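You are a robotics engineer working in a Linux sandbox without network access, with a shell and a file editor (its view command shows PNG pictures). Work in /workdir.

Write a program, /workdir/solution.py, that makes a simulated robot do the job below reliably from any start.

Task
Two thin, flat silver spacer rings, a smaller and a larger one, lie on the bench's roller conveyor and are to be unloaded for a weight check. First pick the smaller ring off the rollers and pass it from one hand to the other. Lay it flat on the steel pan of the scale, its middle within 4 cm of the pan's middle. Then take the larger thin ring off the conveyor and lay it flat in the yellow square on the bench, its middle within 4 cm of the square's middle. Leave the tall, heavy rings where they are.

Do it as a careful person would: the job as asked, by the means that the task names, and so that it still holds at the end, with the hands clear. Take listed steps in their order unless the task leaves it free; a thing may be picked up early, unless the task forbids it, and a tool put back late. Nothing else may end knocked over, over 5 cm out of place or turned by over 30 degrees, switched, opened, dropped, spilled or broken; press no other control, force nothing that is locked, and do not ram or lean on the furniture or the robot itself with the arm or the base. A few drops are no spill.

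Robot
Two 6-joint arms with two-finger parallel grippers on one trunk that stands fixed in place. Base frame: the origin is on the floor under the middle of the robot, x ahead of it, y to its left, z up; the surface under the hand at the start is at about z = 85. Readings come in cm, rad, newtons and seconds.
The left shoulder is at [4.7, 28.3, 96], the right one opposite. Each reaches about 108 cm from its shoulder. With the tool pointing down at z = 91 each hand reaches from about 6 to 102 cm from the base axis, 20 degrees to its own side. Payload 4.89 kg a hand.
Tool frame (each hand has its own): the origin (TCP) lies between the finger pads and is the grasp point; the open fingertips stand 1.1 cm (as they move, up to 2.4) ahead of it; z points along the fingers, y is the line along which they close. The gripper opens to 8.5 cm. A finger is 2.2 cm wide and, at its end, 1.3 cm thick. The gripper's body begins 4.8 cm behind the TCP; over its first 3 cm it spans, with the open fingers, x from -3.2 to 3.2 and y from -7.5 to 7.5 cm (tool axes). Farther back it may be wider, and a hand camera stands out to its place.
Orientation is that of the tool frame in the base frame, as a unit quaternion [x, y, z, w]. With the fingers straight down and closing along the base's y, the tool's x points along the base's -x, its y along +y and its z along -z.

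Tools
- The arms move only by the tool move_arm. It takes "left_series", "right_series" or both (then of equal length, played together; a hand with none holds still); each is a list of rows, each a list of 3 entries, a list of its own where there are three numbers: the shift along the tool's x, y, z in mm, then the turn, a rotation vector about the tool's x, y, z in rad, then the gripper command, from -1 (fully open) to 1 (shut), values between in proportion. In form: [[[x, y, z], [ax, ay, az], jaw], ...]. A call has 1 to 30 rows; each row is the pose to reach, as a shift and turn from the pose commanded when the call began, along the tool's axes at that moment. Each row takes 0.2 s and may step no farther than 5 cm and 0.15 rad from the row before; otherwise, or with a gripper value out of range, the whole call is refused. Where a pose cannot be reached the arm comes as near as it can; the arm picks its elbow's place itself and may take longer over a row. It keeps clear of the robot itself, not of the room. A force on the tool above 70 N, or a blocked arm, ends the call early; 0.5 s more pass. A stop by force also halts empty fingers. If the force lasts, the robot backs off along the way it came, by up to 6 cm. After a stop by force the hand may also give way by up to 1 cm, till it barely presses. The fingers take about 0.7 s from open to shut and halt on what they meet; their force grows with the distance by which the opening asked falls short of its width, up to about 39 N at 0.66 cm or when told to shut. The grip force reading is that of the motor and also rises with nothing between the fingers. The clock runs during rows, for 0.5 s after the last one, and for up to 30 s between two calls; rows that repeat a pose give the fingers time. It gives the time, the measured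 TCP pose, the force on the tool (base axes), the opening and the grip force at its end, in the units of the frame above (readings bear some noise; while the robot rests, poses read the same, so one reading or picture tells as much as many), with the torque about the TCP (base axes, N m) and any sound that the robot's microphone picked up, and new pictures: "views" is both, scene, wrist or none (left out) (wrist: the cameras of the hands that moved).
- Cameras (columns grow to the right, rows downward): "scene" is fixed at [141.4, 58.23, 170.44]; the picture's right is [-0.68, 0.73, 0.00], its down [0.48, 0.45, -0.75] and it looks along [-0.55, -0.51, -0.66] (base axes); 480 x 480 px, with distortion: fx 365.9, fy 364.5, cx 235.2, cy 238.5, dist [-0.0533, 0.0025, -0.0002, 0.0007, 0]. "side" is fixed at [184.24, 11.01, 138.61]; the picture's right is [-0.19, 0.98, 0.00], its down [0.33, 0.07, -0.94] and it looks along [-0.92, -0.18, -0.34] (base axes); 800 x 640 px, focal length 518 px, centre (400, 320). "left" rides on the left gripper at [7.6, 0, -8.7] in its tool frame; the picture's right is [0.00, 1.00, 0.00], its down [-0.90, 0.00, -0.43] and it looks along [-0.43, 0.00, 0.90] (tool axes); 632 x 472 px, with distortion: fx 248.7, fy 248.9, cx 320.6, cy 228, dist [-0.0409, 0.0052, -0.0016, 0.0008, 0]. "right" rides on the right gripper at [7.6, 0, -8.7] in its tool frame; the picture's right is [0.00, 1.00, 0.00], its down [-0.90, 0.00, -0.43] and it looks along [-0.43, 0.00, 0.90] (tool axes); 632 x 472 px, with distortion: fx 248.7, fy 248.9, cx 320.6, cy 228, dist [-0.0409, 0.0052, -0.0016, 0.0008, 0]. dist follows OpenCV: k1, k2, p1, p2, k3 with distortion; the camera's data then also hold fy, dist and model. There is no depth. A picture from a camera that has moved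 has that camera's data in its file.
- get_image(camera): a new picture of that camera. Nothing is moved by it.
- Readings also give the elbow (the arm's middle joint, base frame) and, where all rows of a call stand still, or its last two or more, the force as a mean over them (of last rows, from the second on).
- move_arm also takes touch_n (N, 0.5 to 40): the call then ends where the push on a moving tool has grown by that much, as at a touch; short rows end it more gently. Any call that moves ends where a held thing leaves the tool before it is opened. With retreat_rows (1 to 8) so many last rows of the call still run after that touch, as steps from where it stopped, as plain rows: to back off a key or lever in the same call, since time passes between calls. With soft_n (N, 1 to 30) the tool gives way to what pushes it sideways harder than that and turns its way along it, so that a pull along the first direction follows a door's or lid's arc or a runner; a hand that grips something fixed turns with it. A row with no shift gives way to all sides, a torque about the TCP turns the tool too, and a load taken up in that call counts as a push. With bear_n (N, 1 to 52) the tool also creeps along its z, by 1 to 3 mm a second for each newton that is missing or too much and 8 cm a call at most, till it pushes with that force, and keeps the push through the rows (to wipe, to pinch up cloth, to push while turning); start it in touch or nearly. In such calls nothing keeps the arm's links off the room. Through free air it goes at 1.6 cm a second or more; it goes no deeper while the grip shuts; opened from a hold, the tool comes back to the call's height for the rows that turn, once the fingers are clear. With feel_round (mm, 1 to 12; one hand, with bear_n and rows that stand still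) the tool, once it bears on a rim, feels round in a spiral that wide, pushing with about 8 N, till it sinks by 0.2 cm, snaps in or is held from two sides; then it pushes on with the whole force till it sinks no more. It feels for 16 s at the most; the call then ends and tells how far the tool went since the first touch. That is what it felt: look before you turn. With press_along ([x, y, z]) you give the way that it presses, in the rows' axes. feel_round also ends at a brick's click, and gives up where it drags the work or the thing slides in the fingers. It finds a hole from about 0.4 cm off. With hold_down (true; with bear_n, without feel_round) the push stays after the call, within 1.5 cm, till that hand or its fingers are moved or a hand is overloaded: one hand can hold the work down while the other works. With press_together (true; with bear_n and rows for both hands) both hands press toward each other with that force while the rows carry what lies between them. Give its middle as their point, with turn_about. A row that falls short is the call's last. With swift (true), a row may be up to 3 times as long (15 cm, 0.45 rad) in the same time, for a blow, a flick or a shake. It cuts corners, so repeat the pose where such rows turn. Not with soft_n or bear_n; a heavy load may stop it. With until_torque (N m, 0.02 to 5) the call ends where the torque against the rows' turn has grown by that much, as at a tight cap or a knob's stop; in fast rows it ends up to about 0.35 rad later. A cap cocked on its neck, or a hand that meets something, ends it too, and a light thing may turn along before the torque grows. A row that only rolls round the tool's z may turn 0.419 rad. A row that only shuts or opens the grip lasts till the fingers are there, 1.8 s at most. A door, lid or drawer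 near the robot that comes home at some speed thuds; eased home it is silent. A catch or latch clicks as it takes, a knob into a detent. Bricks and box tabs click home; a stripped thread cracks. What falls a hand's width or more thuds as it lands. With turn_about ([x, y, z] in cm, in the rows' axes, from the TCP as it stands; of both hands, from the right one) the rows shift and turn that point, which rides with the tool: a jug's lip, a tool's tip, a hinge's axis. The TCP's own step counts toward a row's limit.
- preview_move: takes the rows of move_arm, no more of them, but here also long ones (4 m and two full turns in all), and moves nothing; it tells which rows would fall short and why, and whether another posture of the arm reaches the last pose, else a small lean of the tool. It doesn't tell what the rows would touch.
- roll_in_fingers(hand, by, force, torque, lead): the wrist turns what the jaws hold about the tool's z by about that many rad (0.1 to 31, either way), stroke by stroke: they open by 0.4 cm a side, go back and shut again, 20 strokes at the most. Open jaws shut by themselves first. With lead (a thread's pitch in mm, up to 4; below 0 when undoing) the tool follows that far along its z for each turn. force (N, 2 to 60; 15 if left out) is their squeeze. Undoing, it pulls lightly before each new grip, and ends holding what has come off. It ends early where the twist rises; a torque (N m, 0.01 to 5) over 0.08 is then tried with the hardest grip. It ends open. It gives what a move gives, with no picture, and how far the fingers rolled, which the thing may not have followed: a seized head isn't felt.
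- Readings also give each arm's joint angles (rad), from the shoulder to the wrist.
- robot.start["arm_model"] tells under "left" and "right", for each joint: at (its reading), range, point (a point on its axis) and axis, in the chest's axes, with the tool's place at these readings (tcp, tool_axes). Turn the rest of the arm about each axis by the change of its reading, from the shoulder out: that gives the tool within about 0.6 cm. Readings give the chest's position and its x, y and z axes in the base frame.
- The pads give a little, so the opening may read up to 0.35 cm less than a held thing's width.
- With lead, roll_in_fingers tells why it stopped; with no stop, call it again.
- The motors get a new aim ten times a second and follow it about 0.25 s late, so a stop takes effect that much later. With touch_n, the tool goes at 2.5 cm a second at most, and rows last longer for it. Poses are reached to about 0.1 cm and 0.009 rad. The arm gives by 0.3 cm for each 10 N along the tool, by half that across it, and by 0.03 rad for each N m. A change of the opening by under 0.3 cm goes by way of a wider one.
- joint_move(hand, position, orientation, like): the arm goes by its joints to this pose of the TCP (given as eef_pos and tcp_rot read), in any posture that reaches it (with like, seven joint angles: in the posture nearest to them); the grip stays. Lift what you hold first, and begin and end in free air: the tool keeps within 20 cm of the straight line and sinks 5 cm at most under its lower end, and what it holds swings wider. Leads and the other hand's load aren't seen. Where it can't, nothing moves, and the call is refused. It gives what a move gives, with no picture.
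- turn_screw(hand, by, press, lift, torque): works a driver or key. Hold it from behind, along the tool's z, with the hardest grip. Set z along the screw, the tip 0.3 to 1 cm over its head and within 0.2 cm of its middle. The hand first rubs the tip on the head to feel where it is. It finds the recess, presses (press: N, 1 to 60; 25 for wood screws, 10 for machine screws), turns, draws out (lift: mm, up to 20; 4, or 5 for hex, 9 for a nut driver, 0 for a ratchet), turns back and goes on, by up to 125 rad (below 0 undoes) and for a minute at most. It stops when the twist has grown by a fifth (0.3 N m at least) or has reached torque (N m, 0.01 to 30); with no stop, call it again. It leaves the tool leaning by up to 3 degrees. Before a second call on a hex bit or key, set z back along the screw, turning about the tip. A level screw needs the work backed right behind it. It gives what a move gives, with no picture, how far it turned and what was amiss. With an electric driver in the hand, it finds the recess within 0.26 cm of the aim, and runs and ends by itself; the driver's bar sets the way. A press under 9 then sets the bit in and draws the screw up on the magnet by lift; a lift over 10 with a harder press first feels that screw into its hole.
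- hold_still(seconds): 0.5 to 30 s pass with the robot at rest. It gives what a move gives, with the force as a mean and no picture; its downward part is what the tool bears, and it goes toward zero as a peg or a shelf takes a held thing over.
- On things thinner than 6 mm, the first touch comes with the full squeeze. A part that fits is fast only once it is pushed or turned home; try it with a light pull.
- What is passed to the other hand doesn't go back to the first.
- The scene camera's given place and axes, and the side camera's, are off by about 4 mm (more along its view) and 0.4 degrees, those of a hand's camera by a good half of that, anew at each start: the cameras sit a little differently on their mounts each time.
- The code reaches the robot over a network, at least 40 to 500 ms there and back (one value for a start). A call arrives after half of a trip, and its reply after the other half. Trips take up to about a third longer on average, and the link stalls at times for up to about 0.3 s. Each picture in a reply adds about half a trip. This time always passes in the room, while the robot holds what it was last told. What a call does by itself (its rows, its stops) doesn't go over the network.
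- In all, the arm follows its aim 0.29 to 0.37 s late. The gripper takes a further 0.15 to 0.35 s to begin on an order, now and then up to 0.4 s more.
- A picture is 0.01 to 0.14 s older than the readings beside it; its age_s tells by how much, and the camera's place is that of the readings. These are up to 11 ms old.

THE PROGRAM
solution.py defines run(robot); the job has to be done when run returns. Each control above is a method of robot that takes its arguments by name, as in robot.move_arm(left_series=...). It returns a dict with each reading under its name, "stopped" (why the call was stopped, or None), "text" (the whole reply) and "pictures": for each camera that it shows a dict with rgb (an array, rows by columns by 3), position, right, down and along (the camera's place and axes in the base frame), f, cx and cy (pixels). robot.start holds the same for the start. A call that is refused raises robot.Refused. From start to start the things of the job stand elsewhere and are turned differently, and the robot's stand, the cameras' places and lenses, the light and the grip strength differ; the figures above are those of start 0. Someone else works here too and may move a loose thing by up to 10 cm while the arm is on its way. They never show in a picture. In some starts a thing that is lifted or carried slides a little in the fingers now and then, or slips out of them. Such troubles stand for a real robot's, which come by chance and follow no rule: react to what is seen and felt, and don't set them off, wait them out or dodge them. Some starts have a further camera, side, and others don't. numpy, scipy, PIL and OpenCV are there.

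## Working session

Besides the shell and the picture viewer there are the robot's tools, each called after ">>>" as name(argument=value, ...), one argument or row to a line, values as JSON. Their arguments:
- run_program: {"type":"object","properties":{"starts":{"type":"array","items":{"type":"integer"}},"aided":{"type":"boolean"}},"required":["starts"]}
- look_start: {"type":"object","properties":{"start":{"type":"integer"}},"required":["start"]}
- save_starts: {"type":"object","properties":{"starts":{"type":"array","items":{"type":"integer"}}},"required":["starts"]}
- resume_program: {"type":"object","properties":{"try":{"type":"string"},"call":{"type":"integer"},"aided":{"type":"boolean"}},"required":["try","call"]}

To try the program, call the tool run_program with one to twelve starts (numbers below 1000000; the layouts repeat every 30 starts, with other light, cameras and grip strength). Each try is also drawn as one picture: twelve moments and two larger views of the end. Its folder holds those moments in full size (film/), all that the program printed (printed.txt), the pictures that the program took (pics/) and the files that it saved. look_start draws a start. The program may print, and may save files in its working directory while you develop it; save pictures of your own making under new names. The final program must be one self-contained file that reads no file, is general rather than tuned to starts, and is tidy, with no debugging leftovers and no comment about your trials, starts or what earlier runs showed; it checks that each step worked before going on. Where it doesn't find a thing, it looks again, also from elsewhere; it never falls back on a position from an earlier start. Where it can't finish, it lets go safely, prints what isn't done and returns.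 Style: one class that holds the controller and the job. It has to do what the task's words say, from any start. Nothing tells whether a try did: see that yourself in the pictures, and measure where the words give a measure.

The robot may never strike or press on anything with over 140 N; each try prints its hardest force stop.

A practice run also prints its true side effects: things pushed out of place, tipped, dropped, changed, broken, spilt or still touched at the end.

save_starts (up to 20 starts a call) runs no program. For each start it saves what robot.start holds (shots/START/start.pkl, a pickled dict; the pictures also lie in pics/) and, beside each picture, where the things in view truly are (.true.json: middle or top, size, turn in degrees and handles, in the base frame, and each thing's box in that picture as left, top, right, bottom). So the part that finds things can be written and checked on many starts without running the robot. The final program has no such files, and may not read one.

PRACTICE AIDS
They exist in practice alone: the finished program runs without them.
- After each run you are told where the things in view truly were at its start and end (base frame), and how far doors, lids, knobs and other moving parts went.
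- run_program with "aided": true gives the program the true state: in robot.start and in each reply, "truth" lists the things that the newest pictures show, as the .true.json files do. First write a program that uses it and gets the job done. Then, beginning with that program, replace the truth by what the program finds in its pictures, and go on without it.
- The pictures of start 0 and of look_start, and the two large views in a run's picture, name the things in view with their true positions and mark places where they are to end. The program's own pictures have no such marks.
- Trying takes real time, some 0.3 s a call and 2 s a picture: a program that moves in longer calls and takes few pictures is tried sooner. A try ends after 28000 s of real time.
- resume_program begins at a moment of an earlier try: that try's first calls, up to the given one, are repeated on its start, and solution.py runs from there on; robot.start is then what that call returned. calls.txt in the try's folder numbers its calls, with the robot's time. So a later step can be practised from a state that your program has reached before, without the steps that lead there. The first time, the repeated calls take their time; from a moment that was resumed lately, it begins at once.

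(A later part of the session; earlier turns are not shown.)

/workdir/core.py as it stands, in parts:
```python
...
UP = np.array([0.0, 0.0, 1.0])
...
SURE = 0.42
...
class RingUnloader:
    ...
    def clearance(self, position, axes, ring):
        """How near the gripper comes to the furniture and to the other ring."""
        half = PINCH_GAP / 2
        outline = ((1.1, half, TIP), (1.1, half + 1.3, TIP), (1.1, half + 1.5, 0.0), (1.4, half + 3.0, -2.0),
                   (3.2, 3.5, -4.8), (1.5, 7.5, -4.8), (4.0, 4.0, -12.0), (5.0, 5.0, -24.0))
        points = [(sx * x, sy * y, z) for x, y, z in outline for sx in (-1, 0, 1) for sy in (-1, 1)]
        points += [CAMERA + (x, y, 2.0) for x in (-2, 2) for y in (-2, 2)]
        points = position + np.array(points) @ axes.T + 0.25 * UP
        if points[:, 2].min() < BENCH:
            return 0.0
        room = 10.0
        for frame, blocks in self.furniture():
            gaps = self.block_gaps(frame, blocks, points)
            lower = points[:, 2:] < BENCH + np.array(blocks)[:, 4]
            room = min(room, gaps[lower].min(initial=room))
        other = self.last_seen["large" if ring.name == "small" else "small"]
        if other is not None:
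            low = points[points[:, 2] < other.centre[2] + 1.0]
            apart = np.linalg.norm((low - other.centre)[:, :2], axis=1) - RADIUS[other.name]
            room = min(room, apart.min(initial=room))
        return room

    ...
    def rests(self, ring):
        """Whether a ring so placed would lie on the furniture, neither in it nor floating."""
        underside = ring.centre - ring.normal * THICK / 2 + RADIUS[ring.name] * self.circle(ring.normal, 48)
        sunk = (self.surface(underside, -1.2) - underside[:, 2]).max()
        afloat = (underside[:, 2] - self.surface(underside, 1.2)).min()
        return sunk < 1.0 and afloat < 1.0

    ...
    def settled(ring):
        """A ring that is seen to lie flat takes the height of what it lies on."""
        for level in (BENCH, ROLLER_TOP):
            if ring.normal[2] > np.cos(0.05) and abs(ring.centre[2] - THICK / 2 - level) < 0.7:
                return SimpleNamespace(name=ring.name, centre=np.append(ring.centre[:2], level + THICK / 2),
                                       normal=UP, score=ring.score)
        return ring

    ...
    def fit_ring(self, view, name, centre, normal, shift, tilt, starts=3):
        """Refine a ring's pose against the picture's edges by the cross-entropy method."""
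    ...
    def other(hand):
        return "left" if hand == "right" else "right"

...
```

```bash
cd /workdir && sed -n 420,900p core.py; cat tail.py; cat mk.sh
```

```text
        return True

    # ------------------------------------------------------ finding the furniture

    def survey(self):
        """Find the square, the pan and the conveyor: roughly from afar, then from above."""
        views = [self.view(picture) for picture in self.robot.start["pictures"].values()]
        middle, whole = np.array([80.0, 0.0, 0.0]), (55.0, 90.0)
        for spot in ((75.0, -15.0), (75.0, -50.0), (65.0, 15.0), None):
            square = self.find_square(views, middle, whole)
            pan = square and self.find_pan(views, square, middle, whole)
            conveyor = square and self.find_conveyor(views, square, middle, whole)
            if pan and conveyor:
                break
            if spot is None:
                raise RuntimeError("the square, the pan or the conveyor was not found")
            views.append(self.look("right", np.append(spot, BENCH), 42.0))
        near = (22.0, 22.0)
        views = [self.look("right", square.origin, 40.0)]
        self.square = self.find_square(views, square.origin, near) or square
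        self.conveyor = self.find_conveyor(views, self.square, conveyor.origin, near) or conveyor
        views = [self.look("right", pan.origin, 36.0)]
        self.pan = self.find_pan(views, self.square, pan.origin, near) or pan

    def find_square(self, views, middle, half):
        def tape(rgb):
            return self.edge_field(np.minimum(rgb[..., :1], rgb[..., 1:2]) - rgb[..., 2:], 1.0, 3.0)
        field, points = self.plane_map(views, np.append(middle[:2], BENCH), half, tape)
        return self.best_square(field, points, SQUARE_SIDE, 1.5, 0.12)

    def find_pan(self, views, square, middle, half):
        field, points = self.plane_map(views, np.append(middle[:2], PAN_TOP), half,
                                       lambda rgb: self.edge_field(rgb, 0.8, 3.0))
        apart = np.linalg.norm((points - square.origin)[..., :2], axis=2) > 0.8 * PAN_SIDE
        return self.best_square(field, points, PAN_SIDE, 1.0, 0.12, apart)

    def find_conveyor(self, views, square, middle, half):
        """Find the green button with the red one beside it; the conveyor is square to the tape."""
        def colours(rgb):
            red, green, blue = np.moveaxis(rgb, 2, 0)
            both = np.dstack([green - np.maximum(red, blue), red - np.maximum(green, blue)])
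            return cv2.GaussianBlur(both, (0, 0), 1.5) - cv2.GaussianBlur(both, (0, 0), 6.0)
        field, points = self.plane_map(views, np.append(middle[:2], BUTTON_TOP), half, colours)
        cell = points[0, 1, 0] - points[0, 0, 0]
        options = []
        for quarter in range(4):
            axes = square.axes @ Rotation.from_rotvec(quarter * np.pi / 2 * UP).as_matrix()
            red = ndimage.shift(field[..., 1], -axes[1::-1, 0] * BUTTON_PITCH / cell, order=1)
            score = np.minimum(field[..., 0], red)
            best = np.unravel_index(score.argmax(), score.shape)
            options.append(SimpleNamespace(origin=points[best], axes=axes, score=score[best]))
        best = max(options, key=lambda frame: frame.score)
        return best if best.score > 8.0 else None

    def plane_map(self, views, middle, half, feature, cell=0.4):
        """A feature of the pictures on a level plane, averaged over the cameras that see each point."""
        total, count = 0.0, 0.0
        for view in views:
            rgb, valid, points = self.rectify(view, middle, UP, half, cell)
            if view.on_hand:
                valid &= ndimage.minimum_filter(rgb.max(axis=2), 3) > 35
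            total = total + feature(rgb) * valid[..., None]
            count = count + valid[..., None]
        return total / np.maximum(count, 1), points

    @staticmethod
    def best_square(field, points, side, blur, least, allowed=1.0):
        """The square with edges along all four sides and none inside, or None."""
        cell = points[0, 1, 0] - points[0, 0, 0]
        rows, columns = field.shape[:2]
        length, reach = int(side / cell) | 1, side / cell / 2
        inside = cv2.blur(np.hypot(field[..., 0], field[..., 1]), (int(0.8 * length),) * 2)
        field = cv2.GaussianBlur(field, (0, 0), blur)
        best = None
        for yaw in np.radians(np.arange(-44, 46, 2)):
            cos, sin = np.cos(yaw), np.sin(yaw)
            along = field[..., 0] * np.cos(2 * yaw) + field[..., 1] * np.sin(2 * yaw)
            sides = []
            for sign, (dx, dy) in ((1, (cos, sin)), (-1, (-sin, cos))):
                kernel = np.zeros((length, length), np.float32)
                steps = np.linspace(-0.95 * reach, 0.95 * reach, 4 * length)
                np.add.at(kernel, (np.rint(length // 2 + steps * dx).astype(int),
                                   np.rint(length // 2 - steps * dy).astype(int)), sign / len(steps))
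                lines = cv2.filter2D(along, -1, kernel, borderType=cv2.BORDER_CONSTANT)
                sides += [cv2.warpAffine(lines, np.array([[1, 0, way * dx], [0, 1, way * dy]]), (columns, rows))
                          for way in (-reach, reach)]
            score = (0.6 * np.mean(sides, axis=0) + 0.4 * np.min(sides, axis=0) - 0.5 * inside) * allowed
            peak = np.unravel_index(score.argmax(), score.shape)
            if best is None or score[peak] > best.score:
                best = SimpleNamespace(origin=points[peak], axes=Rotation.from_rotvec(yaw * UP).as_matrix(),
                                       score=score[peak])
        return best if best.score > least else None

    def furniture(self):
        return (self.conveyor, CONVEYOR_BLOCKS), (self.pan, SCALE_BLOCKS)

    @staticmethod
    def block_gaps(frame, blocks, points):
        """The level distance from each point to each block; negative inside."""
        local = (np.atleast_2d(points)[:, :2] - frame.origin[:2]) @ frame.axes[:2, :2]
        x0, x1, y0, y1, _ = np.array(blocks).T
        x, y = local[:, :1], local[:, 1:]
        return np.max([x0 - x, x - x1, y0 - y, y - y1], axis=0)

    def surface(self, points, margin):
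        """The height of the highest furniture within the margin of each point."""
        heights = [np.where(self.block_gaps(frame, blocks, points) < margin, np.array(blocks)[:, 4], 0.0).max(axis=1)
                   for frame, blocks in self.furniture()]
        return BENCH + np.max(heights, axis=0).reshape(np.shape(points)[:-1])

    # ---------------------------------------------------------- finding the rings

    def find_ring(self, hand, name):
        """Look where the ring was last, then wherever the cameras suggest, and confirm from close by."""
        last = self.last_seen[name]
        if last is not None:
            spot = np.append(last.centre[:2], self.surface(last.centre, 0.0))
            ring = self.inspect(hand, name, spot)
            if ring is not None:
                return ring
        bed = self.conveyor.origin + self.conveyor.axes @ (18.0, 28.0, 0.0)
        for spot in (bed, self.square.origin, bed + self.conveyor.axes @ (-30.0, 0.0, 0.0), self.pan.origin):
            if not self.can_look(hand, spot):
                continue
            views = [self.look(hand, spot, 34.0)] + [self.picture(camera) for camera in self.fixed_cameras]
            for guess in self.ring_guesses(views, name):
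                ring = self.inspect(hand, name, guess) if self.can_look(hand, guess) else None
                if ring is not None:
                    return ring
        print(f"The {name} ring was not found.")
        return None

    def ring_guesses(self, views, name):
        """The likeliest places of a ring lying flat on the bench, the rollers or the pan."""
        peaks = []
        for index, view in enumerate(views):
            for level in (BENCH, ROLLER_TOP):
                middle = np.append(self.square.origin[:2], level + THICK / 2)
                peaks += [(score, index, centre)
                          for score, centre in self.ring_peaks(view, name, middle, UP, (45.0, 90.0), 6)
                          if self.surface(centre, -2.0) <= level + 2.0 and level <= self.surface(centre, 2.0)]
        votes = []
        for _, _, centre in peaks:
            support = [max([score for score, index, other in peaks
                            if index == camera and np.linalg.norm(other - centre) < 3.5], default=0.2)
                       for camera in range(len(views))]
            votes.append((sum(support) + max(support), centre))
        guesses = []
        for _, centre in sorted(votes, key=lambda vote: -vote[0]):
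            if all(np.linalg.norm(centre - guess) > 8.0 for guess in guesses):
                guesses.append(centre)
        return guesses[:2]

    def inspect(self, hand, name, spot):
        """Find the ring near the spot with the hand's camera; None if it is not seen there."""
        for swing in (0.0, 0.6):
            view = self.look(hand, spot, max(21.0, BENCH + 26.0 - spot[2]), swing)
            ring = self.ring_near(view, name, spot)
            if ring is not None:
                self.last_seen[name] = ring
                if np.linalg.norm((ring.centre - spot)[:2]) > 8.0:
                    return self.inspect(hand, name, ring.centre)
                other = "large" if name == "small" else "small"
                self.last_seen[other] = self.ring_near(view, other, spot) or self.last_seen[other]
                return ring
        return None

    def ring_near(self, view, name, spot):
        fits = []
        for level in (BENCH, ROLLER_TOP):
            middle = np.append(spot[:2], level + THICK / 2)
            for _, centre in self.ring_peaks(view, name, middle, UP, (30.0, 30.0), 3):
                if self.surface(centre, -2.0) <= level + 2.0 and level <= self.surface(centre, 4.0):
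                    fits.append(self.fit_ring(view, name, centre, UP, 0.4, 0.06))
        fits = [fit for fit in fits if fit.score > SURE and self.rests(fit)]
        return self.settled(max(fits, key=lambda fit: fit.score)) if fits else None

    def rests(self, ring):
        """Whether a ring so placed would lie on the furniture, neither in it nor floating."""
        underside = ring.centre - ring.normal * THICK / 2 + RADIUS[ring.name] * self.circle(ring.normal, 48)
        sunk = (self.surface(underside, -1.2) - underside[:, 2]).max()
        afloat = (underside[:, 2] - self.surface(underside, 1.2)).min()
        return sunk < 1.0 and afloat < 1.0

    @staticmethod
    def settled(ring):
        """A ring that is seen to lie flat takes the height of what it lies on."""
        for level in (BENCH, ROLLER_TOP):
            if ring.normal[2] > np.cos(0.05) and abs(ring.centre[2] - THICK / 2 - level) < 0.7:
                return SimpleNamespace(name=ring.name, centre=np.append(ring.centre[:2], level + THICK / 2),
                                       normal=UP, score=ring.score)
        return ring

    def ring_peaks(self, view, name, middle, normal, half, count, cell=0.25):
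        """The (score, centre) of the most ring-like places on a plane."""
        rgb, valid, points = self.rectify(view, middle, normal, half, cell)
        field = self.edge_field(rgb, 0.8, 1.2) * valid[..., None]
        size = int((RADIUS[name] + 1.0) / cell)
        y, x = np.mgrid[-size:size + 1, -size:size + 1] * cell
        distance, angle = np.hypot(x, y), np.arctan2(y, x)
        edges = []
        for radius in (RADIUS[name], RADIUS[name] - RIM):
            band = np.exp(-0.5 * ((distance - radius) / cell) ** 2)
            edges.append(sum(cv2.filter2D(field[..., k], -1, wave(2 * angle) * band / band.sum(),
                                          borderType=cv2.BORDER_CONSTANT)
                             for k, wave in enumerate((np.cos, np.sin))))
        score = (sum(edges) + np.minimum(*edges)) / 3
        peaks = np.nonzero((score == ndimage.maximum_filter(score, int(3.0 / cell))) & (score > 0.1))
        order = np.argsort(-score[peaks])[:count]
        return list(zip(score[peaks][order], points[peaks][order]))

    def fit_ring(self, view, name, centre, normal, shift, tilt, starts=3):
        """Refine a ring's pose against the picture's edges by the cross-entropy method."""
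        random = np.random.default_rng(0)
        across = self.plane_axes(normal)
        ray = (centre - view.position) / np.linalg.norm(centre - view.position)

        def poses(x):
            normals = normal + x[:, 3:] @ across
            return centre + x[:, :3] @ [*across, ray], normals / np.linalg.norm(normals, axis=1, keepdims=True)

        weights = np.linspace(2.0, 0.3, 26)
        weights /= weights.sum()
        results = []
        for _ in range(starts):
            mean, spread = np.zeros(5), np.diag(np.square([shift, shift, 1.5 * shift, tilt, tilt]))
            for _ in range(9):
                trials = random.multivariate_normal(mean, spread, 260)
                trials[0] = mean
                elite = trials[np.argsort(-self.ring_scores(view, name, *poses(trials), 48))[:len(weights)]]
                moved = weights @ elite - mean
                mean = mean + moved
                spread = 1.1 * ((elite - mean).T * weights) @ (elite - mean) + 0.15 * spread + 0.3 * np.outer(moved, moved)
            results.append(mean)
        centres, normals = poses(np.array(results))
        scores = self.ring_scores(view, name, centres, normals, 96)
        best = scores.argmax()
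        return SimpleNamespace(name=name, centre=centres[best], normal=normals[best], score=scores[best])

    def ring_scores(self, view, name, centres, normals, samples):
        """How well the outer and the inner outline of each given ring follow the picture's edges."""
        facing = normals * np.sign(((view.position - centres) * normals).sum(axis=1, keepdims=True))
        outward, half = self.circle(facing, samples), facing[:, None] * THICK / 2
        scores = []
        for radius, wall_side in ((RADIUS[name], 1), (RADIUS[name] - RIM, -1)):
            wall = centres[:, None] + radius * outward
            upper, lower = self.project(view, wall + half), self.project(view, wall - half)
            tangent = np.roll(upper, -1, axis=1) - np.roll(upper, 1, axis=1)
            angle = 2 * np.arctan2(tangent[..., 0], -tangent[..., 1])
            direction = np.dstack([np.cos(angle), np.sin(angle)])
            on_upper, on_lower = ((self.sample(view.edges, pixels) * direction).sum(axis=2) for pixels in (upper, lower))
            wall_seen = wall_side * ((view.position - wall) * outward).sum(axis=2) > 0
            scores.append(np.where(wall_seen, 0.65 * on_lower + 0.55 * on_upper, on_upper).mean(axis=1))
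        return (sum(scores) + np.minimum(*scores)) / 3

    # ------------------------------------------------------------------ pictures

    def look(self, hand, spot, height, swing=0.0):
        """Take a picture of the spot with the hand's camera, from that height over it."""
        self.travel(hand, *self.look_pose(hand, spot, height, swing), FULL_GAP)
        return self.picture(hand)

    def look_pose(self, hand, spot, height, swing=0.0):
        offset = spot - self.arms[hand].base
        turn = np.arctan2(offset[1], offset[0]) + swing
        for lean in np.radians(np.arange(5, 46, 5)):
            axes = self.hand_axes(turn, lean)
            back = height * np.tan(lean + 0.2) * np.array([np.cos(turn), np.sin(turn), 0.0])
            position = spot + height * UP - back - axes @ CAMERA
            if self.posture(hand, position, axes)[0] < 0.96:
                break
        return self.within_reach(hand, position, axes), axes

    def can_look(self, hand, spot):
        return np.hypot(*(spot - self.arms[hand].base)[:2]) < 105.0

    def picture(self, camera):
        reply = self.robot.get_image(camera=camera)
        self.reading = {**self.reading, **reply}
        return self.view(reply["pictures"][camera])

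    def view(self, picture):
        rgb = np.asarray(picture["rgb"], np.float32)
        position = np.array(picture["position"], float)
        axes = Rotation.from_matrix(np.array([picture[key] for key in ("right", "down", "along")]).T).as_matrix()
        on_hand = any(np.linalg.norm(position - self.pose(hand)[0]) < 15.0 for hand in self.arms)
        return SimpleNamespace(
            rgb=rgb, position=position, axes=axes, on_hand=on_hand, edges=self.edge_field(rgb, 0.8, 1.2),
            focal=np.array([picture["f"], picture.get("fy", picture["f"])]),
            principal=np.array([picture["cx"], picture["cy"]]), dist=picture.get("dist", np.zeros(5)))

    @staticmethod
    def project(view, points):
        local = (points - view.position) @ view.axes
        x, y = np.moveaxis(local[..., :2] / np.maximum(local[..., 2:], 1e-3), -1, 0)
        k1, k2, p1, p2, k3 = view.dist
        r2 = np.minimum(x * x + y * y, 4.0)
        gain = 1 + r2 * (k1 + r2 * (k2 + r2 * k3))
        bent = np.stack([x * gain + 2 * p1 * x * y + p2 * (r2 + 2 * x * x),
                         y * gain + p1 * (r2 + 2 * y * y) + 2 * p2 * x * y], axis=-1)
        return np.where((r2 < 4.0)[..., None], bent * view.focal + view.principal, -1e3).astype(np.float32)

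    @staticmethod
    def sample(image, pixels):
        return cv2.remap(image, pixels, None, cv2.INTER_LINEAR)

    def rectify(self, view, middle, normal, half, cell):
        """The picture as it lies on a plane: colours, where they are valid, and the plane's points."""
        x_axis, y_axis = self.plane_axes(normal)
        x, y = (np.arange(-size, size + cell / 2, cell) for size in half)
        points = middle + x[None, :, None] * x_axis + y[:, None, None] * y_axis
        pixels = self.project(view, points)
        valid = ((pixels > 1) & (pixels < np.array(view.rgb.shape[1::-1]) - 2)).all(axis=2)
        return self.sample(view.rgb, pixels), ndimage.minimum_filter(valid, 5), points

    @staticmethod
    def edge_field(image, blur, floor):
        """Each pixel's edge direction as a doubled-angle vector, scaled by the local contrast."""
        image = np.atleast_3d(cv2.GaussianBlur(image, (0, 0), blur))
        gx, gy = (np.atleast_3d(cv2.Scharr(image, -1, *order, scale=1 / 32)) for order in ((1, 0), (0, 1)))
        xx, yy, xy = (gx * gx).mean(axis=2), (gy * gy).mean(axis=2), (gx * gy).mean(axis=2)
        contrast = cv2.GaussianBlur(xx + yy, (0, 0), 2.0) + 0.5 * (xx + yy) + floor ** 2
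        return np.dstack([(xx - yy) / contrast, 2 * xy / contrast])

    @staticmethod
    def plane_axes(normal):
        first = np.cross((0.0, 1.0, 1e-3), normal)
        first /= np.linalg.norm(first, axis=-1, keepdims=True)
        return np.array([first, np.cross(normal, first)])

    @staticmethod
    def circle(normal, samples):
        first, second = RingUnloader.plane_axes(normal)[..., None, :]
        angles = np.linspace(0.0, 2 * np.pi, samples, endpoint=False)[:, None]
        return first * np.cos(angles) + second * np.sin(angles)

    # ---------------------------------------------------------------------- arms

    def pose(self, hand):
        return (np.array(self.reading[f"{hand}_eef_pos"], float),
                Rotation.from_quat(self.reading[f"{hand}_tcp_rot"]).as_matrix())

    def move(self, hand, position, axes, gap=None, step=4.0, wait=0, **options):
        """Go to the pose in a straight line, easing in and out. False if the robot stopped short."""
        if gap is not None:
            self.jaw[hand] = 1.0 - 2.0 * gap / FULL_GAP
        here, here_axes = self.pose(hand)
        shift = here_axes.T @ (position - here)
        turn = Rotation.from_matrix(here_axes.T @ axes).as_rotvec()
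        count = int(np.ceil(max(np.linalg.norm(shift) / step, np.linalg.norm(turn) / 0.13, 1.0)))
        if count > 27:
            halfway = (here + position) / 2, here_axes @ Rotation.from_rotvec(turn / 2).as_matrix()
            return all(self.move(hand, *pose, step=step, **options) for pose in (halfway, (position, axes)))
        pace = [0.5] + [1.0] * (count - 1) + [0.5] if count > 1 else [1.0]
        shares = np.cumsum(pace + [0.0] * wait) / count
        rows = [[(10 * share * shift).tolist(), (share * turn).tolist(), self.jaw[hand]] for share in shares]
        self.reading = self.robot.move_arm(**{f"{hand}_series": rows}, **options)
        return not self.reading["stopped"]

    def set_gap(self, hand, gap):
        self.jaw[hand] = 1.0 - 2.0 * gap / FULL_GAP
        rows = [[[0.0] * 3, [0.0] * 3, self.jaw[hand]]] * 3
        self.reading = self.robot.move_arm(**{f"{hand}_series": rows})

    def rise(self, hand):
        position, axes = self.pose(hand)
        if position[2] < TRAVEL - 1.0:
            self.move(hand, self.within_reach(hand, np.append(position[:2], TRAVEL), axes), axes)

    def travel(self, hand, position, axes, gap):
        """Take the empty hand to a pose, over everything on the bench."""
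        self.rise(hand)
        if abs(self.posture(hand, *self.pose(hand))[1] - self.posture(hand, position, axes)[1]) > 2.7:
            self.move(hand, *self.look_pose(hand, np.append(self.pose(hand)[0][:2], BENCH), 30.0))
        self.move(hand, np.append(position[:2], max(position[2], TRAVEL - 1.0)), axes, gap)
        if position[2] < TRAVEL - 1.0:
            self.move(hand, position, axes)

    def park(self, hand):
        """Draw the hand back in front of its own shoulder."""
        position = np.append(self.arms[hand].base[:2] + (46.0, 0.0), TRAVEL + 9.0)
        if np.linalg.norm(self.pose(hand)[0] - position) > 3.0:
            self.travel(hand, position, self.hand_axes(0.0, 0.0), FULL_GAP)

    @staticmethod
    def other(hand):
        return "left" if hand == "right" else "right"

    @staticmethod
    def hand_axes(turn, lean):
        """Fingers down, turned about the vertical and leaning forward about their closing line."""
        return Rotation.from_euler("ZY", (turn, np.pi - lean)).as_matrix()

    @staticmethod
    def measure_arm(start, hand):
        """The arm's base and link lengths, from the robot's own model."""
        model = start["arm_model"][hand]
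        point, axis = np.array(model["point"]), np.array(model["axis"])
        wrist = point[5] + axis[5] * ((point[6] - point[5]) @ axis[5])
        links = [np.linalg.norm(np.cross(point[b] - point[a], axis[1])) for a, b in ((1, 3), (3, 4))]
        return SimpleNamespace(base=point[0] + start["chest position"], length=sum(links),
                               sideways=(wrist - point[0]) @ axis[1], wrist=np.linalg.norm(wrist - point[5]),
                               tool=np.linalg.norm(model["tcp"] - wrist))

    def posture(self, hand, position, axes):
        """How far the arm is stretched at this pose (1 is straight), and how far its wrist is twisted."""
        arm = self.arms[hand]
        wrist = position - arm.tool * axes[:, 2] - arm.base
        heading = np.arctan2(wrist[1], wrist[0]) - np.arcsin(np.clip(arm.sideways / np.hypot(*wrist[:2]), -1, 1))
        sideways = np.array([-np.sin(heading), np.cos(heading), 0.0])
        link = np.cross(axes[:, 2], sideways)
        link /= np.linalg.norm(link)
        stretch = np.linalg.norm(np.cross(wrist - arm.wrist * link, sideways)) / arm.length
        return stretch, np.arctan2(-link @ axes[:, 1], -link @ axes[:, 0])

    def within_reach(self, hand, position, axes):
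        """The position, drawn toward the arm's base as far as its reach demands."""
        inward = np.append((self.arms[hand].base - position)[:2], 0.0)
        for share in np.arange(0.0, 0.5, 0.002):
            if self.posture(hand, position + share * inward, axes)[0] <= MAX_STRETCH:
                break
        return position + share * inward


def run(robot):
    RingUnloader(robot).run()


# ---- development logger
import traceback, functools
np.set_printoptions(precision=2, suppress=True, linewidth=200)
class Logged(RingUnloader):
    def log(self, *a):
        print(f"[{self.reading['clock']:.1f}]", *a, file=self.f, flush=True)
    def tr(self, name):
        for t in self.reading.get('truth') or []:
            if t['name'] == name + ' spacer ring':
                return np.array(t['centre']), t['tilt']
    def cmp(self, ring):
        if ring is None: return None
        t = self.tr(ring.name)
        return f"{ring.name} {ring.centre} tilt {np.degrees(ring.normal[:2])} s {getattr(ring,'score',0):.2f} " + (f"ERR {ring.centre-t[0]} truetilt {t[1]}" if t else "")
    def move(self, hand, position, axes, *a, **k):
        r = super().move(hand, position, axes, *a, **k)
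        p, A = self.pose(hand); R = self.reading
        self.log('  move', hand, p, 'err', p - position, f"{np.linalg.norm(Rotation.from_matrix(A.T@axes).as_rotvec()):.3f}", 'F', R[hand+'_wrist_force'], 'gap', R[hand+'_finger_gap'], 'el', R[hand+'_joint angles'][3], (R['stopped'] or '')[:90])
        return r
    def set_gap(self, hand, gap):
        super().set_gap(hand, gap); R = self.reading
        self.log('  grip', hand, 'F', R[hand+'_wrist_force'], 'gap', R[hand+'_finger_gap'], R[hand+'_finger_force'], (R['stopped'] or '')[:90])
    def picture(self, camera):
        v = super().picture(camera); self.log('  pic', camera, *[(n, *self.tr(n)) for n in ('small', 'large') if self.tr(n)]); return v
    def ring_near(self, view, name, spot):
        r = super().ring_near(view, name, spot); self.log('near', name, spot, self.cmp(r)); return r
    def fit_ring(self, *a, **k):
        r = super().fit_ring(*a, **k); self.lastfit = r if k.get('starts') != 1 or r.score > self.lastfit.score else self.lastfit; return r
    def check_hold(self, hand):
        r = super().check_hold(hand)
        if r: self.log('HOLD', hand, f'{self.lastfit.score:.2f}', self.held[hand].centre, self.held[hand].normal, self.cmp(self.held_ring(hand)))
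        return r
    def close_in(self, hand, *a):
        self.log('close_in', hand, self.cmp(self.lastfit)); return super().close_in(hand, *a)
    def plan_grip(self, hand, ring):
        g = super().plan_grip(hand, ring)
        self.log('GRIP', hand, g and (round(np.degrees(g[0])), g[1], round(np.degrees(g[2])), round(self.clearance(*self.pinch_pose(ring, *g), ring), 1), np.array(self.posture(hand, *self.pinch_pose(ring, *g))))); return g
    def lost(self, hand):
        self.log('LOST', hand, self.held_ring(hand).centre); return super().lost(hand)
    def survey(self):
        super().survey()
        self.log('SURVEY', *[(F.origin, round(float(F.score), 2), round(np.degrees(np.arctan2(F.axes[1,0], F.axes[0,0])))) for F in (self.square, self.pan, self.conveyor)])
def run(robot):
    J = Logged(robot); J.f = open('log.txt', 'w')
    J.run()
cd /workdir; cat core.py tail.py > solution.py
```

```bash
cd /workdir && python - <<'E'
s=open('core.py').read()
s=s.replace("""        fits = [fit for fit in fits if fit.score > SURE and self.rests(fit)]
        return self.settled(max(fits, key=lambda fit: fit.score)) if fits else None
""","""        for fit in sorted(fits, key=lambda fit: -fit.score):
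            if fit.score > SURE and self.rests(fit) and self.right_size(view, fit):
                return self.settled(fit)
        return None

    def right_size(self, view, ring):
        \"\"\"Whether the other ring would fit there worse: the hole of one is as wide as the whole other.\"\"\"
        rival = self.fit_ring(view, self.other(ring.name), ring.centre, ring.normal, 0.2, 0.03, starts=1)
        return rival.score < ring.score or not self.rests(rival)
""")
s=s.replace("""                other = "large" if name == "small" else "small"
""","""                other = self.other(name)
""")
s=s.replace("""self.last_seen["large" if ring.name == "small" else "small"]""","""self.last_seen[self.other(ring.name)]""")
s=s.replace("""    def other(hand):
        return "left" if hand == "right" else "right"
""","""    def other(name):
        return {"left": "right", "right": "left", "small": "large", "large": "small"}[name]
""")
s=s.replace("""        best = None
        for yaw in np.radians(np.arange(-44, 46, 2)):
            cos, sin""","""
        def best_at(yaw):
            cos, sin""")
s=s.replace("""            if best is None or score[peak] > best.score:
                best = SimpleNamespace(origin=points[peak], axes=Rotation.from_rotvec(yaw * UP).as_matrix(),
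                                       score=score[peak])
        return best if best.score > least else None
""","""            return SimpleNamespace(origin=points[peak], yaw=yaw, score=score[peak],
                                   axes=Rotation.from_rotvec(yaw * UP).as_matrix())

        best = max(map(best_at, np.radians(np.arange(-45, 45, 5))), key=lambda frame: frame.score)
        fine = [best_at(best.yaw + yaw) for yaw in np.radians(np.arange(-5, 6))]
        weights = np.array([frame.score for frame in fine])
        weights = np.maximum(weights - np.median(weights), 1e-9)
        best = best_at(np.average([frame.yaw for frame in fine], weights=weights))
        return best if best.score > least else None
""")
open('core.py','w').write(s)
E
cat t4.py; cat runs/009_start4/log.txt | head -120
```

```text
import pickle,time,sys,numpy as np
from types import SimpleNamespace as NS
import core
from vis import truth
np.set_printoptions(precision=2,suppress=True,linewidth=200)
for s in range(30):
    st=pickle.load(open(f'shots/{s}/start.pkl','rb'));T=truth(s)
    J=core.RingUnloader(NS(start=st))
    line=f'{s:2d}'
    for names in (('scene','left','right','side'),('scene','left','right')):
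        t0=time.time()
        views=[J.view(st['pictures'][n]) for n in names]
        mid,whole=np.array([80.,0,0]),(55,90)
        sq=J.find_square(views,mid,whole);pan=sq and J.find_pan(views,sq,mid,whole);cv=sq and J.find_conveyor(views,sq,mid,whole)
        f=lambda F,t:'None' if F is None else f'{F.score:.2f} e{np.hypot(*(F.origin-t)[:2]):.1f} y{np.degrees(np.arctan2(F.axes[1,0],F.axes[0,0])):.0f}'
        line+=f" | {f(sq,T['yellow square'])}; {f(pan,T['scale pan'])}; {f(cv,T['yellow square']+[-13,22.7,0])}"
    print(line,f'{time.time()-t0:.1f}')
print(J.arms,J.posture('left',*J.pose('left')),st['left_joint angles'],J.hand_axes(0,.26))
[12.3]   move right [ 75.77 -10.69 116.87] err [-0.05 -0.06 -0.13] 0.004 F [-0.1, -0.6, 0.3] gap 8.53 el 0.681 
[12.3]   pic right ('small', array([83.6, 28.4, 91.4]), 0) ('large', array([85. , 48. , 91.4]), 0)
[16.3]   move right [ 81.77 -47.96 119.2 ] err [-0.13 -0.14  0.2 ] 0.005 F [0.4, 0.2, -0.6] gap 8.53 el 0.6 
[16.3]   pic right ('small', array([83.6, 28.4, 91.4]), 0) ('large', array([85. , 48. , 91.4]), 0)
[16.3] SURVEY (array([79.4, -9.2, 85. ]), 0.58, 2) (array([ 84.2, -48.4,  91. ]), 0.41, 0) (array([66.2, 12.8, 92.1]), 59.68, 2)
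[19.8]   move right [ 52.16 -41.79 111.94] err [ 0.16  0.21 -0.06] 0.006 F [0.3, -0.6, -0.3] gap 8.53 el 1.744 
[22.2]   move left [ 81.37  41.37 118.15] err [-0.13 -0.05  0.05] 0.003 F [0.0, -0.7, -0.9] gap 8.51 el 0.684 
[22.2]   pic left ('small', array([83.6, 28.4, 91.4]), 0) ('large', array([85. , 48. , 91.4]), 0)
[22.2]   pic scene ('small', array([83.6, 28.4, 91.4]), 0) ('large', array([85. , 48. , 91.4]), 0)
[22.2]   pic side ('small', array([83.6, 28.4, 91.4]), 0) ('large', array([85. , 48. , 91.4]), 0)
[27.3]   move left [ 86.06  27.54 104.26] err [ 0.32  0.12 -0.14] 0.004 F [-1.2, 0.0, -0.1] gap 8.51 el 0.819 
[27.3]   pic left ('small', array([83.6, 28.4, 91.4]), 0) ('large', array([85. , 48. , 91.4]), 0)
[27.3] near small [83.65 27.8  91.4 ] small [83.3  28.39 91.4 ] tilt [0. 0.] s 0.81 ERR [-0.3  -0.01  0.  ] truetilt 0
[27.3] near large [83.65 27.8  91.4 ] large [84.67 48.08 91.4 ] tilt [0. 0.] s 0.54 ERR [-0.33  0.08  0.  ] truetilt 0
[27.3] GRIP left (0, -1, 15, np.float64(4.0), array([ 0.77, -0.07]))
[33.2]   move left [82.56 33.66 97.59] err [-0.12 -0.13 -0.04] 0.005 F [-0.3, -0.5, 0.1] gap 3.61 el 1.347 
[33.2]   pic left ('small', array([83.6, 28.4, 91.4]), 0) ('large', array([85. , 48. , 91.4]), 0)
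[33.2] close_in left small [83.27 28.39 91.61] tilt [0.23 0.76] s 0.67 ERR [-0.33 -0.01  0.21] truetilt 0
[35.4]   move left [82.65 33.87 95.32] err [-0.    0.08  0.19] 0.004 F [-0.3, 0.5, -0.4] gap 3.61 el 1.372 
[37.4]   move left [82.64 33.77 93.62] err [-0.01 -0.02 -0.01] 0.004 F [0.1, 0.3, -0.7] gap 3.61 el 1.391 
[39.3]   grip left F [0.3, 0.0, 0.4] gap 1.23 24.5 
[40.8]   move left [82.69 33.73 96.64] err [ 0.04 -0.05  0.03] 0.000 F [0.5, 0.1, -0.3] gap 1.23 el 1.356 
[40.8]   pic left ('small', array([83.2, 28.5, 94.4]), 0) ('large', array([85. , 48. , 91.4]), 0)
[40.8] HOLD left 0.65 [ 0.47 -5.28  2.22] [-0.25  0.01 -0.97] small [82.82 28.44 94.39] tilt [-0.37  0.45] s 0.00 ERR [-0.38 -0.06 -0.01] truetilt 0
[42.8]   move left [ 82.6   33.61 100.58] err [-0.1  -0.1  -0.01] 0.003 F [0.3, 0.6, -1.1] gap 1.23 el 1.299 
[45.9]   move left [ 52.66  33.   100.57] err [ 0.1   0.34 -0.02] 0.004 F [-0.3, 0.5, -0.8] gap 1.23 el 2.145 
[48.8]   move left [53.54  5.34 93.42] err [ 0.03 -0.28  0.13] 0.008 F [-0.1, 0.6, -0.3] gap 1.23 el 1.894 
[50.9]   move left [62.78 -4.45 94.34] err [-0.02  0.06  0.05] 0.006 F [-0.5, 0.4, -1.5] gap 1.23 el 1.463 
[51.8]   move left [62.7  -4.48 94.27] err [-0.1   0.03 -0.02] 0.005 F [0.4, -0.2, -1.8] gap 1.23 el 1.464 
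[51.8]   pic left ('small', array([63.2, -9.7, 92. ]), 1) ('large', array([85. , 48. , 91.4]), 0)
[51.8] HOLD left 0.75 [ 0.41 -5.26  2.19] [-0.26  0.   -0.97] small [62.86 -9.73 92.02] tilt [-0.09 -0.12] s 0.00 ERR [-0.34 -0.03  0.02] truetilt 1
[54.5]   move right [ 62.96 -25.07 102.08] err [0.06 0.09 0.08] 0.005 F [0.2, -0.1, 0.4] gap 3.58 el 1.422 
[55.4]   move right [ 62.87 -25.21 101.94] err [-0.03 -0.05 -0.03] 0.006 F [0.6, -0.1, 0.1] gap 3.58 el 1.438 
[60.5]   move right [ 62.92 -15.23  97.46] err [ 0.03 -0.07 -0.01] 0.005 F [-0.1, 0.1, -0.3] gap 3.58 el 1.401 
[60.5]   pic left ('small', array([63.2, -9.7, 92. ]), 1) ('large', array([85. , 48. , 91.4]), 0)
[60.5] HOLD left 0.72 [ 0.42 -5.27  2.2 ] [-0.26  0.   -0.97] small [62.86 -9.73 92.01] tilt [ 0.01 -0.17] s 0.00 ERR [-0.34 -0.03  0.01] truetilt 1
[60.5] close_in right small [62.86 -9.73 92.01] tilt [ 0.01 -0.17] s 0.72 ERR [-0.34 -0.03  0.01] truetilt 1
[62.7]   move right [ 62.9  -15.07  95.48] err [0.01 0.09 0.02] 0.006 F [0.1, -0.2, 0.9] gap 3.58 el 1.438 
[64.4]   move right [ 62.93 -15.22  93.93] err [ 0.04 -0.06 -0.03] 0.007 F [-0.5, 0.3, 0.4] gap 3.58 el 1.456 
[66.3]   grip right F [1.1, 2.7, 0.0] gap 1.43 25.2 
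[68.0]   grip left F [-0.6, 0.2, -0.9] gap 3.55 0.1 
[69.8]   move left [62.63 -4.39 98.37] err [-0.12  0.12  0.06] 0.000 F [0.9, 0.4, -0.3] gap 3.55 el 1.41 
[71.1]   move left [ 62.65  -4.32 103.01] err [0.02 0.07 0.01] 0.000 F [-0.1, 0.5, 0.2] gap 3.55 el 1.339 
[74.6]   move left [ 52.    42.17 111.89] err [ 0.    0.17 -0.11] 0.005 F [0.5, -0.8, 0.0] gap 8.52 el 1.747 
[74.6]   pic right ('small', array([63. , -9.9, 91.9]), 0) ('large', array([85. , 48. , 91.4]), 0)
[74.6] HOLD right 0.87 [-0.14  5.22  2.53] [ 0.21 -0.01 -0.98] small [63.06 -9.99 91.37] tilt [ 0.13 -0.05] s 0.00 ERR [ 0.06 -0.09 -0.53] truetilt 0
[77.4]   move right [ 76.66 -28.45  96.48] err [-0.09 -0.03 -0.06] 0.007 F [0.6, -0.7, -0.3] gap 1.43 el 1.061 
[80.1]   move right [ 81.02 -52.59  96.92] err [-0.14  0.05 -0.02] 0.006 F [0.0, 0.6, -0.4] gap 1.43 el 0.871 
[81.0]   move right [ 81.15 -52.62  97.  ] err [-0.01  0.02  0.06] 0.006 F [-0.4, -0.1, -0.9] gap 1.43 el 0.862 
[81.0]   pic right ('small', array([ 84.2, -48.4,  95. ]), 0) ('large', array([85. , 48. , 91.4]), 0)
[81.0] HOLD right 0.82 [-0.15  5.17  2.51] [ 0.2  -0.01 -0.98] small [ 84.19 -48.43  94.51] tilt [ 0.04 -0.48] s 0.00 ERR [-0.01 -0.03 -0.49] truetilt 0
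[82.8]   move right [ 81.14 -52.68  95.43] err [-0.03 -0.1   0.  ] 0.009 F [0.8, -0.1, -0.6] gap 1.43 el 0.888 
[85.5]   move right [ 81.27 -52.6   93.63] err [ 0.1  -0.02  0.5 ] 0.006 F [-0.5, -0.6, 1.0] gap 1.43 el 0.925 stopped in row 11 (right hand): the force on the tool changed by as much as was asked; the
[87.2]   grip right F [-0.2, -0.6, 0.3] gap 3.64 0.1 
[89.0]   move right [ 81.28 -52.62  97.53] err [ 0.01 -0.02 -0.1 ] 0.000 F [0.1, -0.9, -0.5] gap 3.64 el 0.843 
[90.3]   move right [ 81.27 -52.51 103.13] err [-0.01  0.11  0.13] 0.000 F [-0.7, -1.1, 0.4] gap 3.64 el 0.702 
[92.4]   move right [ 86.17 -48.67 104.46] err [-0.15 -0.1   0.06] 0.006 F [-0.3, -0.6, -0.5] gap 8.5 el 0.853 
[92.4]   pic right ('small', array([ 84.3, -48.3,  91.4]), 0) ('large', array([85. , 48. , 91.4]), 0)
[92.4] near small [ 84.2 -48.4  91.4] small [ 84.45 -48.41  91.4 ] tilt [0. 0.] s 1.02 ERR [ 0.15 -0.11  0.  ] truetilt 0
[92.4] near large [ 84.2 -48.4  91.4] None
[97.7]   move right [ 52.17 -41.81 111.92] err [ 0.17  0.19 -0.08] 0.010 F [-0.3, -1.1, 0.0] gap 8.5 el 1.744 
[100.6]   move left [ 86.64  48.24 103.96] err [-0.15 -0.   -0.04] 0.004 F [1.6, 0.7, 1.0] gap 8.52 el 0.841 
[100.6]   pic left ('small', array([ 84.3, -48.3,  91.4]), 0) ('large', array([85. , 48. , 91.4]), 0)
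[100.6] near large [84.67 48.08 91.  ] large [84.68 47.91 91.4 ] tilt [0. 0.] s 0.77 ERR [-0.32 -0.09  0.  ] truetilt 0
[100.6] near small [84.67 48.08 91.  ] None
[100.6] GRIP left (20, -1, 0, 10.0, array([0.85, 0.02]))
[107.0]   move left [82.6  54.16 97.33] err [ 0.18  0.05 -0.1 ] 0.005 F [0.1, 0.1, 0.6] gap 3.63 el 1.033 
[107.0]   pic left ('small', array([ 84.3, -48.3,  91.4]), 0) ('large', array([85. , 48. , 91.4]), 0)
[107.0] close_in left large [84.77 47.87 91.71] tilt [-0.02  0.58] s 0.74 ERR [-0.23 -0.13  0.31] truetilt 0
[109.2]   move left [82.55 54.01 94.95] err [ 0.04 -0.06  0.02] 0.004 F [-0.9, -0.4, 0.1] gap 3.63 el 1.077 
[110.9]   move left [82.44 54.18 93.52] err [-0.07  0.11  0.09] 0.006 F [0.2, -0.6, 0.5] gap 3.63 el 1.091 
[112.8]   grip left F [-0.4, -0.2, 0.3] gap 1.32 24.2 
[114.4]   move left [82.38 54.17 96.52] err [-0.07  0.    0.  ] 0.000 F [-0.2, -0.5, -0.1] gap 1.32 el 1.047 
[114.4]   pic left ('small', array([ 84.3, -48.3,  91.4]), 0) ('large', array([84.4, 48. , 94.4]), 0)
[114.4] HOLD left 0.68 [ 0.52 -6.46  2.1 ] [ 0.01  0.01 -1.  ] large [84.09 47.92 94.42] tilt [-0.19  0.53] s 0.00 ERR [-0.31 -0.08  0.02] truetilt 0
[115.9]   move left [82.36 54.17 97.38] err [-0.03  0.02  0.01] 0.002 F [0.1, -0.1, -1.1] gap 1.32 el 1.03 
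[119.0]   move left [49.96 53.13 97.27] err [-0.01  0.2  -0.1 ] 0.008 F [-0.3, -0.6, -1.4] gap 1.32 el 2.059 
[123.3]   move left [51.48  6.13 93.16] err [ 0.34 -0.18 -0.01] 0.005 F [0.2, -1.3, -1.4] gap 1.32 el 1.784 
[126.0]   move left [76.56 -3.46 93.41] err [-0.08 -0.1   0.24] 0.003 F [0.4, 0.3, -1.3] gap 1.32 el 0.735 
[126.9]   move left [76.7  -3.41 90.58] err [ 0.06 -0.05  0.01] 0.007 F [0.2, 0.7, -1.4] gap 1.32 el 0.782 
[126.9]   pic left ('small', array([ 84.3, -48.3,  91.4]), 0) ('large', array([79.7, -9.1, 88.3]), 1)
[126.9] HOLD left 0.69 [ 0.5  -6.43  2.19] [ 0.  0. -1.] large [79.49 -9.2  88.32] tilt [-0.01 -0.38] s 0.00 ERR [-0.21 -0.1   0.02] truetilt 1
[128.3]   move left [76.59 -3.27 89.  ] err [-0.04  0.12 -0.12] 0.007 F [-0.1, 0.9, -0.8] gap 1.32 el 0.812 
[130.6]   move left [76.61 -3.3  87.54] err [-0.02  0.09  0.72] 0.009 F [0.4, -0.1, 0.4] gap 1.32 el 0.843 stopped in row 9 (left hand): the force on the tool changed by as much as was asked; the c
[132.3]   grip left F [0.7, 0.8, 0.3] gap 3.61 0.1 
[134.3]   move left [76.69 -3.36 91.45] err [ 0.08 -0.06 -0.09] 0.000 F [1.0, 0.3, -0.2] gap 3.61 el 0.777 
[135.8]   move left [ 76.71  -3.37 103.08] err [ 0.02 -0.01  0.08] 0.002 F [0.0, -0.2, 0.2] gap 3.61 el 0.471 
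[138.5]   move left [ 76.88  -7.27 104.56] err [ 0.06  0.13 -0.  ] 0.003 F [0.1, 0.4, 0.4] gap 8.55 el 0.798 
[138.5]   pic left ('small', array([ 84.3, -48.3,  91.4]), 0) ('large', array([79.6, -9. , 85.4]), 0)
[138.5] near large [79.4 -9.2 85.4] large [79.25 -8.86 85.4 ] tilt [0. 0.] s 0.94 ERR [-0.35  0.14  0.  ] truetilt 0
[138.5] near small [79.4 -9.2 85.4] small [79.31 -8.9  85.4 ] tilt [0. 0.] s 0.60 ERR [-4.99 39.4  -6.  ] truetilt 0
[144.7]   move left [ 51.87  42.05 112.2 ] err [-0.13  0.05  0.2 ] 0.006 F [-0.2, -0.9, -0.4] gap 8.55 el 1.74 
[148.2]   move right [ 79.96  -8.79 102.95] err [-0.14  0.1  -0.05] 0.006 F [0.7, 0.0, -0.2] gap 8.5 el 0.855 
[148.2]   pic right ('small', array([ 84.3, -48.3,  91.4]), 0) ('large', array([79.6, -9. , 85.4]), 0)
[148.2] near large [79.4 -9.2 85.4] large [79.74 -9.05 85.4 ] tilt [0. 0.] s 1.03 ERR [ 0.14 -0.05  0.  ] truetilt 0
[148.2] near small [79.4 -9.2 85.4] small [79.75 -9.03 85.4 ] tilt [0. 0.] s 0.63 ERR [-4.55 39.27 -6.  ] truetilt 0
[153.5]   move right [ 86.48 -48.68 104.14] err [ 0.16 -0.11 -0.26] 0.008 F [0.0, 0.2, -0.9] gap 8.5 el 0.848 
[153.5]   pic right ('small', array([ 84.3, -48.3,  91.4]), 0) ('large', array([79.6, -9. , 85.4]), 0)
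[153.5] near small [ 84.2 -48.4  91.4] small [ 84.42 -48.43  91.4 ] tilt [0. 0.] s 1.04 ERR [ 0.12 -0.13  0.  ] truetilt 0
[153.5] near large [ 84.2 -48.4  91.4] None
[158.8]   move right [ 52.15 -41.95 112.01] err [0.15 0.05 0.01] 0.010 F [0.4, 0.2, -1.0] gap 8.5 el 1.742 
```

```bash
cd /workdir && python t4.py | head -31 && sh mk.sh
```

```text
 0 | 0.49 e0.4 y0; 0.27 e0.1 y0; 50.40 e0.3 y0 | 0.44 e0.8 y0; 0.28 e1.1 y-0; 49.17 e0.1 y0 4.0
 1 | 0.41 e1.1 y-0; 0.35 e0.1 y0; 54.02 e0.2 y-0 | 0.50 e1.0 y0; 0.46 e0.1 y-0; 66.16 e0.4 y0 4.5
 2 | 0.57 e0.4 y0; 0.40 e0.4 y-0; 68.20 e0.2 y0 | 0.55 e0.4 y0; 0.47 e0.3 y-0; 70.75 e0.2 y0 4.2
 3 | 0.41 e1.2 y-0; 0.34 e0.7 y-0; 62.96 e0.3 y-0 | 0.50 e1.2 y0; 0.45 e0.6 y-0; 61.64 e0.3 y0 5.3
 4 | 0.59 e0.2 y0; 0.27 e0.6 y0; 47.92 e0.5 y0 | 0.58 e0.2 y0; 0.32 e1.0 y-0; 48.36 e0.5 y0 5.3
 5 | 0.57 e0.4 y-0; 0.50 e0.3 y-0; 64.35 e0.5 y-0 | 0.60 e0.4 y0; 0.56 e0.3 y0; 67.72 e0.5 y0 5.2
 6 | 0.60 e0.4 y0; 0.49 e0.6 y0; 50.91 e0.4 y0 | 0.60 e0.4 y0; 0.42 e0.3 y0; 54.85 e0.4 y0 5.2
 7 | 0.59 e0.6 y-0; 0.34 e0.6 y-1; 54.51 e0.4 y-0 | 0.59 e0.6 y-0; 0.31 e0.5 y-1; 54.02 e0.6 y-0 5.3
 8 | 0.53 e0.3 y-0; 0.35 e0.5 y-0; 54.72 e0.1 y-0 | 0.50 e0.6 y0; 0.29 e0.7 y-0; 60.36 e0.4 y0 5.1
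 9 | 0.57 e0.8 y0; 0.29 e0.7 y0; 61.36 e0.1 y0 | 0.59 e0.8 y0; 0.29 e1.2 y-0; 68.00 e0.1 y0 5.0
10 | 0.52 e0.4 y-0; 0.48 e0.1 y0; 56.72 e0.4 y-0 | 0.48 e0.9 y-0; 0.63 e0.5 y-0; 64.40 e0.4 y-0 5.5
11 | 0.45 e0.4 y0; 0.27 e0.6 y1; 60.63 e0.4 y0 | 0.53 e0.0 y0; 0.30 e0.6 y0; 62.53 e0.9 y0 5.3
12 | 0.58 e0.7 y-0; 0.39 e0.4 y-0; 69.17 e0.1 y-0 | 0.58 e1.0 y0; 0.39 e0.3 y-0; 70.97 e0.3 y0 5.2
13 | 0.38 e0.0 y0; 0.37 e0.5 y-0; 68.11 e0.5 y0 | 0.54 e0.8 y-0; 0.34 e0.3 y-1; 66.62 e0.5 y-0 4.9
14 | 0.58 e0.4 y0; 0.47 e0.9 y0; 52.51 e0.7 y0 | 0.58 e1.2 y-0; 0.54 e0.5 y0; 67.67 e0.4 y-0 4.5
15 | 0.57 e1.1 y-0; 0.31 e0.1 y-1; 55.93 e1.1 y-0 | 0.56 e1.1 y-0; 0.28 e0.3 y-0; 72.76 e1.1 y-0 4.6
16 | 0.44 e0.6 y0; 0.33 e1.3 y0; 74.35 e0.3 y0 | 0.53 e0.6 y1; 0.33 e0.1 y0; 72.64 e0.3 y1 4.8
17 | 0.53 e0.6 y-0; 0.32 e0.9 y-0; 70.22 e1.3 y-0 | 0.55 e0.6 y0; 0.30 e0.6 y-1; 71.27 e0.9 y0 4.1
18 | 0.46 e0.4 y0; 0.27 e0.4 y-2; 73.02 e0.7 y0 | 0.50 e0.7 y-0; 0.27 e0.4 y-2; 78.68 e1.1 y-0 4.0
19 | 0.42 e0.3 y-0; 0.31 e1.0 y-0; 46.10 e0.3 y-0 | 0.51 e0.6 y0; 0.42 e0.5 y-0; 54.82 e0.1 y0 3.9
20 | 0.51 e0.4 y0; 0.47 e0.4 y-0; 62.91 e0.2 y0 | 0.58 e0.4 y0; 0.51 e0.4 y-1; 62.71 e0.5 y0 3.9
21 | 0.51 e1.1 y-0; 0.39 e0.3 y-0; 67.11 e0.5 y-0 | 0.58 e0.4 y-0; 0.48 e0.1 y0; 63.32 e0.5 y-0 4.0
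22 | 0.43 e0.2 y0; 0.26 e2.7 y-0; 53.67 e1.2 y0 | 0.59 e0.2 y0; 0.38 e1.0 y-0; 82.11 e1.2 y0 4.5
23 | 0.46 e0.2 y0; 0.29 e0.9 y-0; 72.23 e0.2 y0 | 0.40 e0.7 y1; 0.29 e0.9 y1; 81.17 e0.2 y1 4.5
24 | 0.48 e0.6 y0; 0.35 e0.1 y-0; 52.79 e0.4 y0 | 0.58 e0.6 y-0; 0.39 e0.7 y-1; 64.83 e0.4 y-0 4.5
25 | 0.59 e0.6 y-0; 0.31 e0.1 y1; 61.79 e0.4 y-0 | 0.58 e0.6 y0; 0.40 e0.1 y0; 68.00 e0.4 y0 4.5
26 | 0.43 e0.6 y0; 0.51 e0.3 y-0; 65.37 e0.2 y0 | 0.53 e1.1 y0; 0.57 e0.3 y-0; 73.06 e0.2 y0 4.2
27 | 0.51 e0.3 y0; 0.33 e0.1 y-0; 53.41 e0.1 y0 | 0.56 e0.3 y0; 0.39 e0.7 y-0; 55.82 e0.4 y0 4.1
28 | 0.46 e0.9 y0; 0.39 e0.6 y-0; 69.84 e0.6 y0 | 0.37 e0.9 y0; 0.39 e0.6 y-0; 75.39 e0.6 y0 4.2
29 | 0.56 e1.2 y-1; 0.47 e0.5 y-0; 51.10 e0.6 y-1 | 0.54 e1.2 y0; 0.68 e0.5 y-0; 46.53 e0.6 y0 4.1
{'left': namespace(base=array([ 6., 42., 96.]), length=np.float64(81.7094216434929), sideways=np.float64(-13.399500000000003), wrist=np.float64(10.004624932813874), tool=np.float64(24.210000302661896)), 'right': namespace(base=array([  6., -42.,  96.]), length=np.float64(81.69165762850227), sideways=np.float64(13.403062999999998), wrist=np.float64(10.000190449334), tool=np.float64(24.198004297306063))} (np.float64(0.605359981800404), np.float64(-0.9698289924399441)) [-0.97, -0.326, 0.0, 1.843, 1.517, 1.571, -0.97] [[-0.97  0.    0.26]
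```

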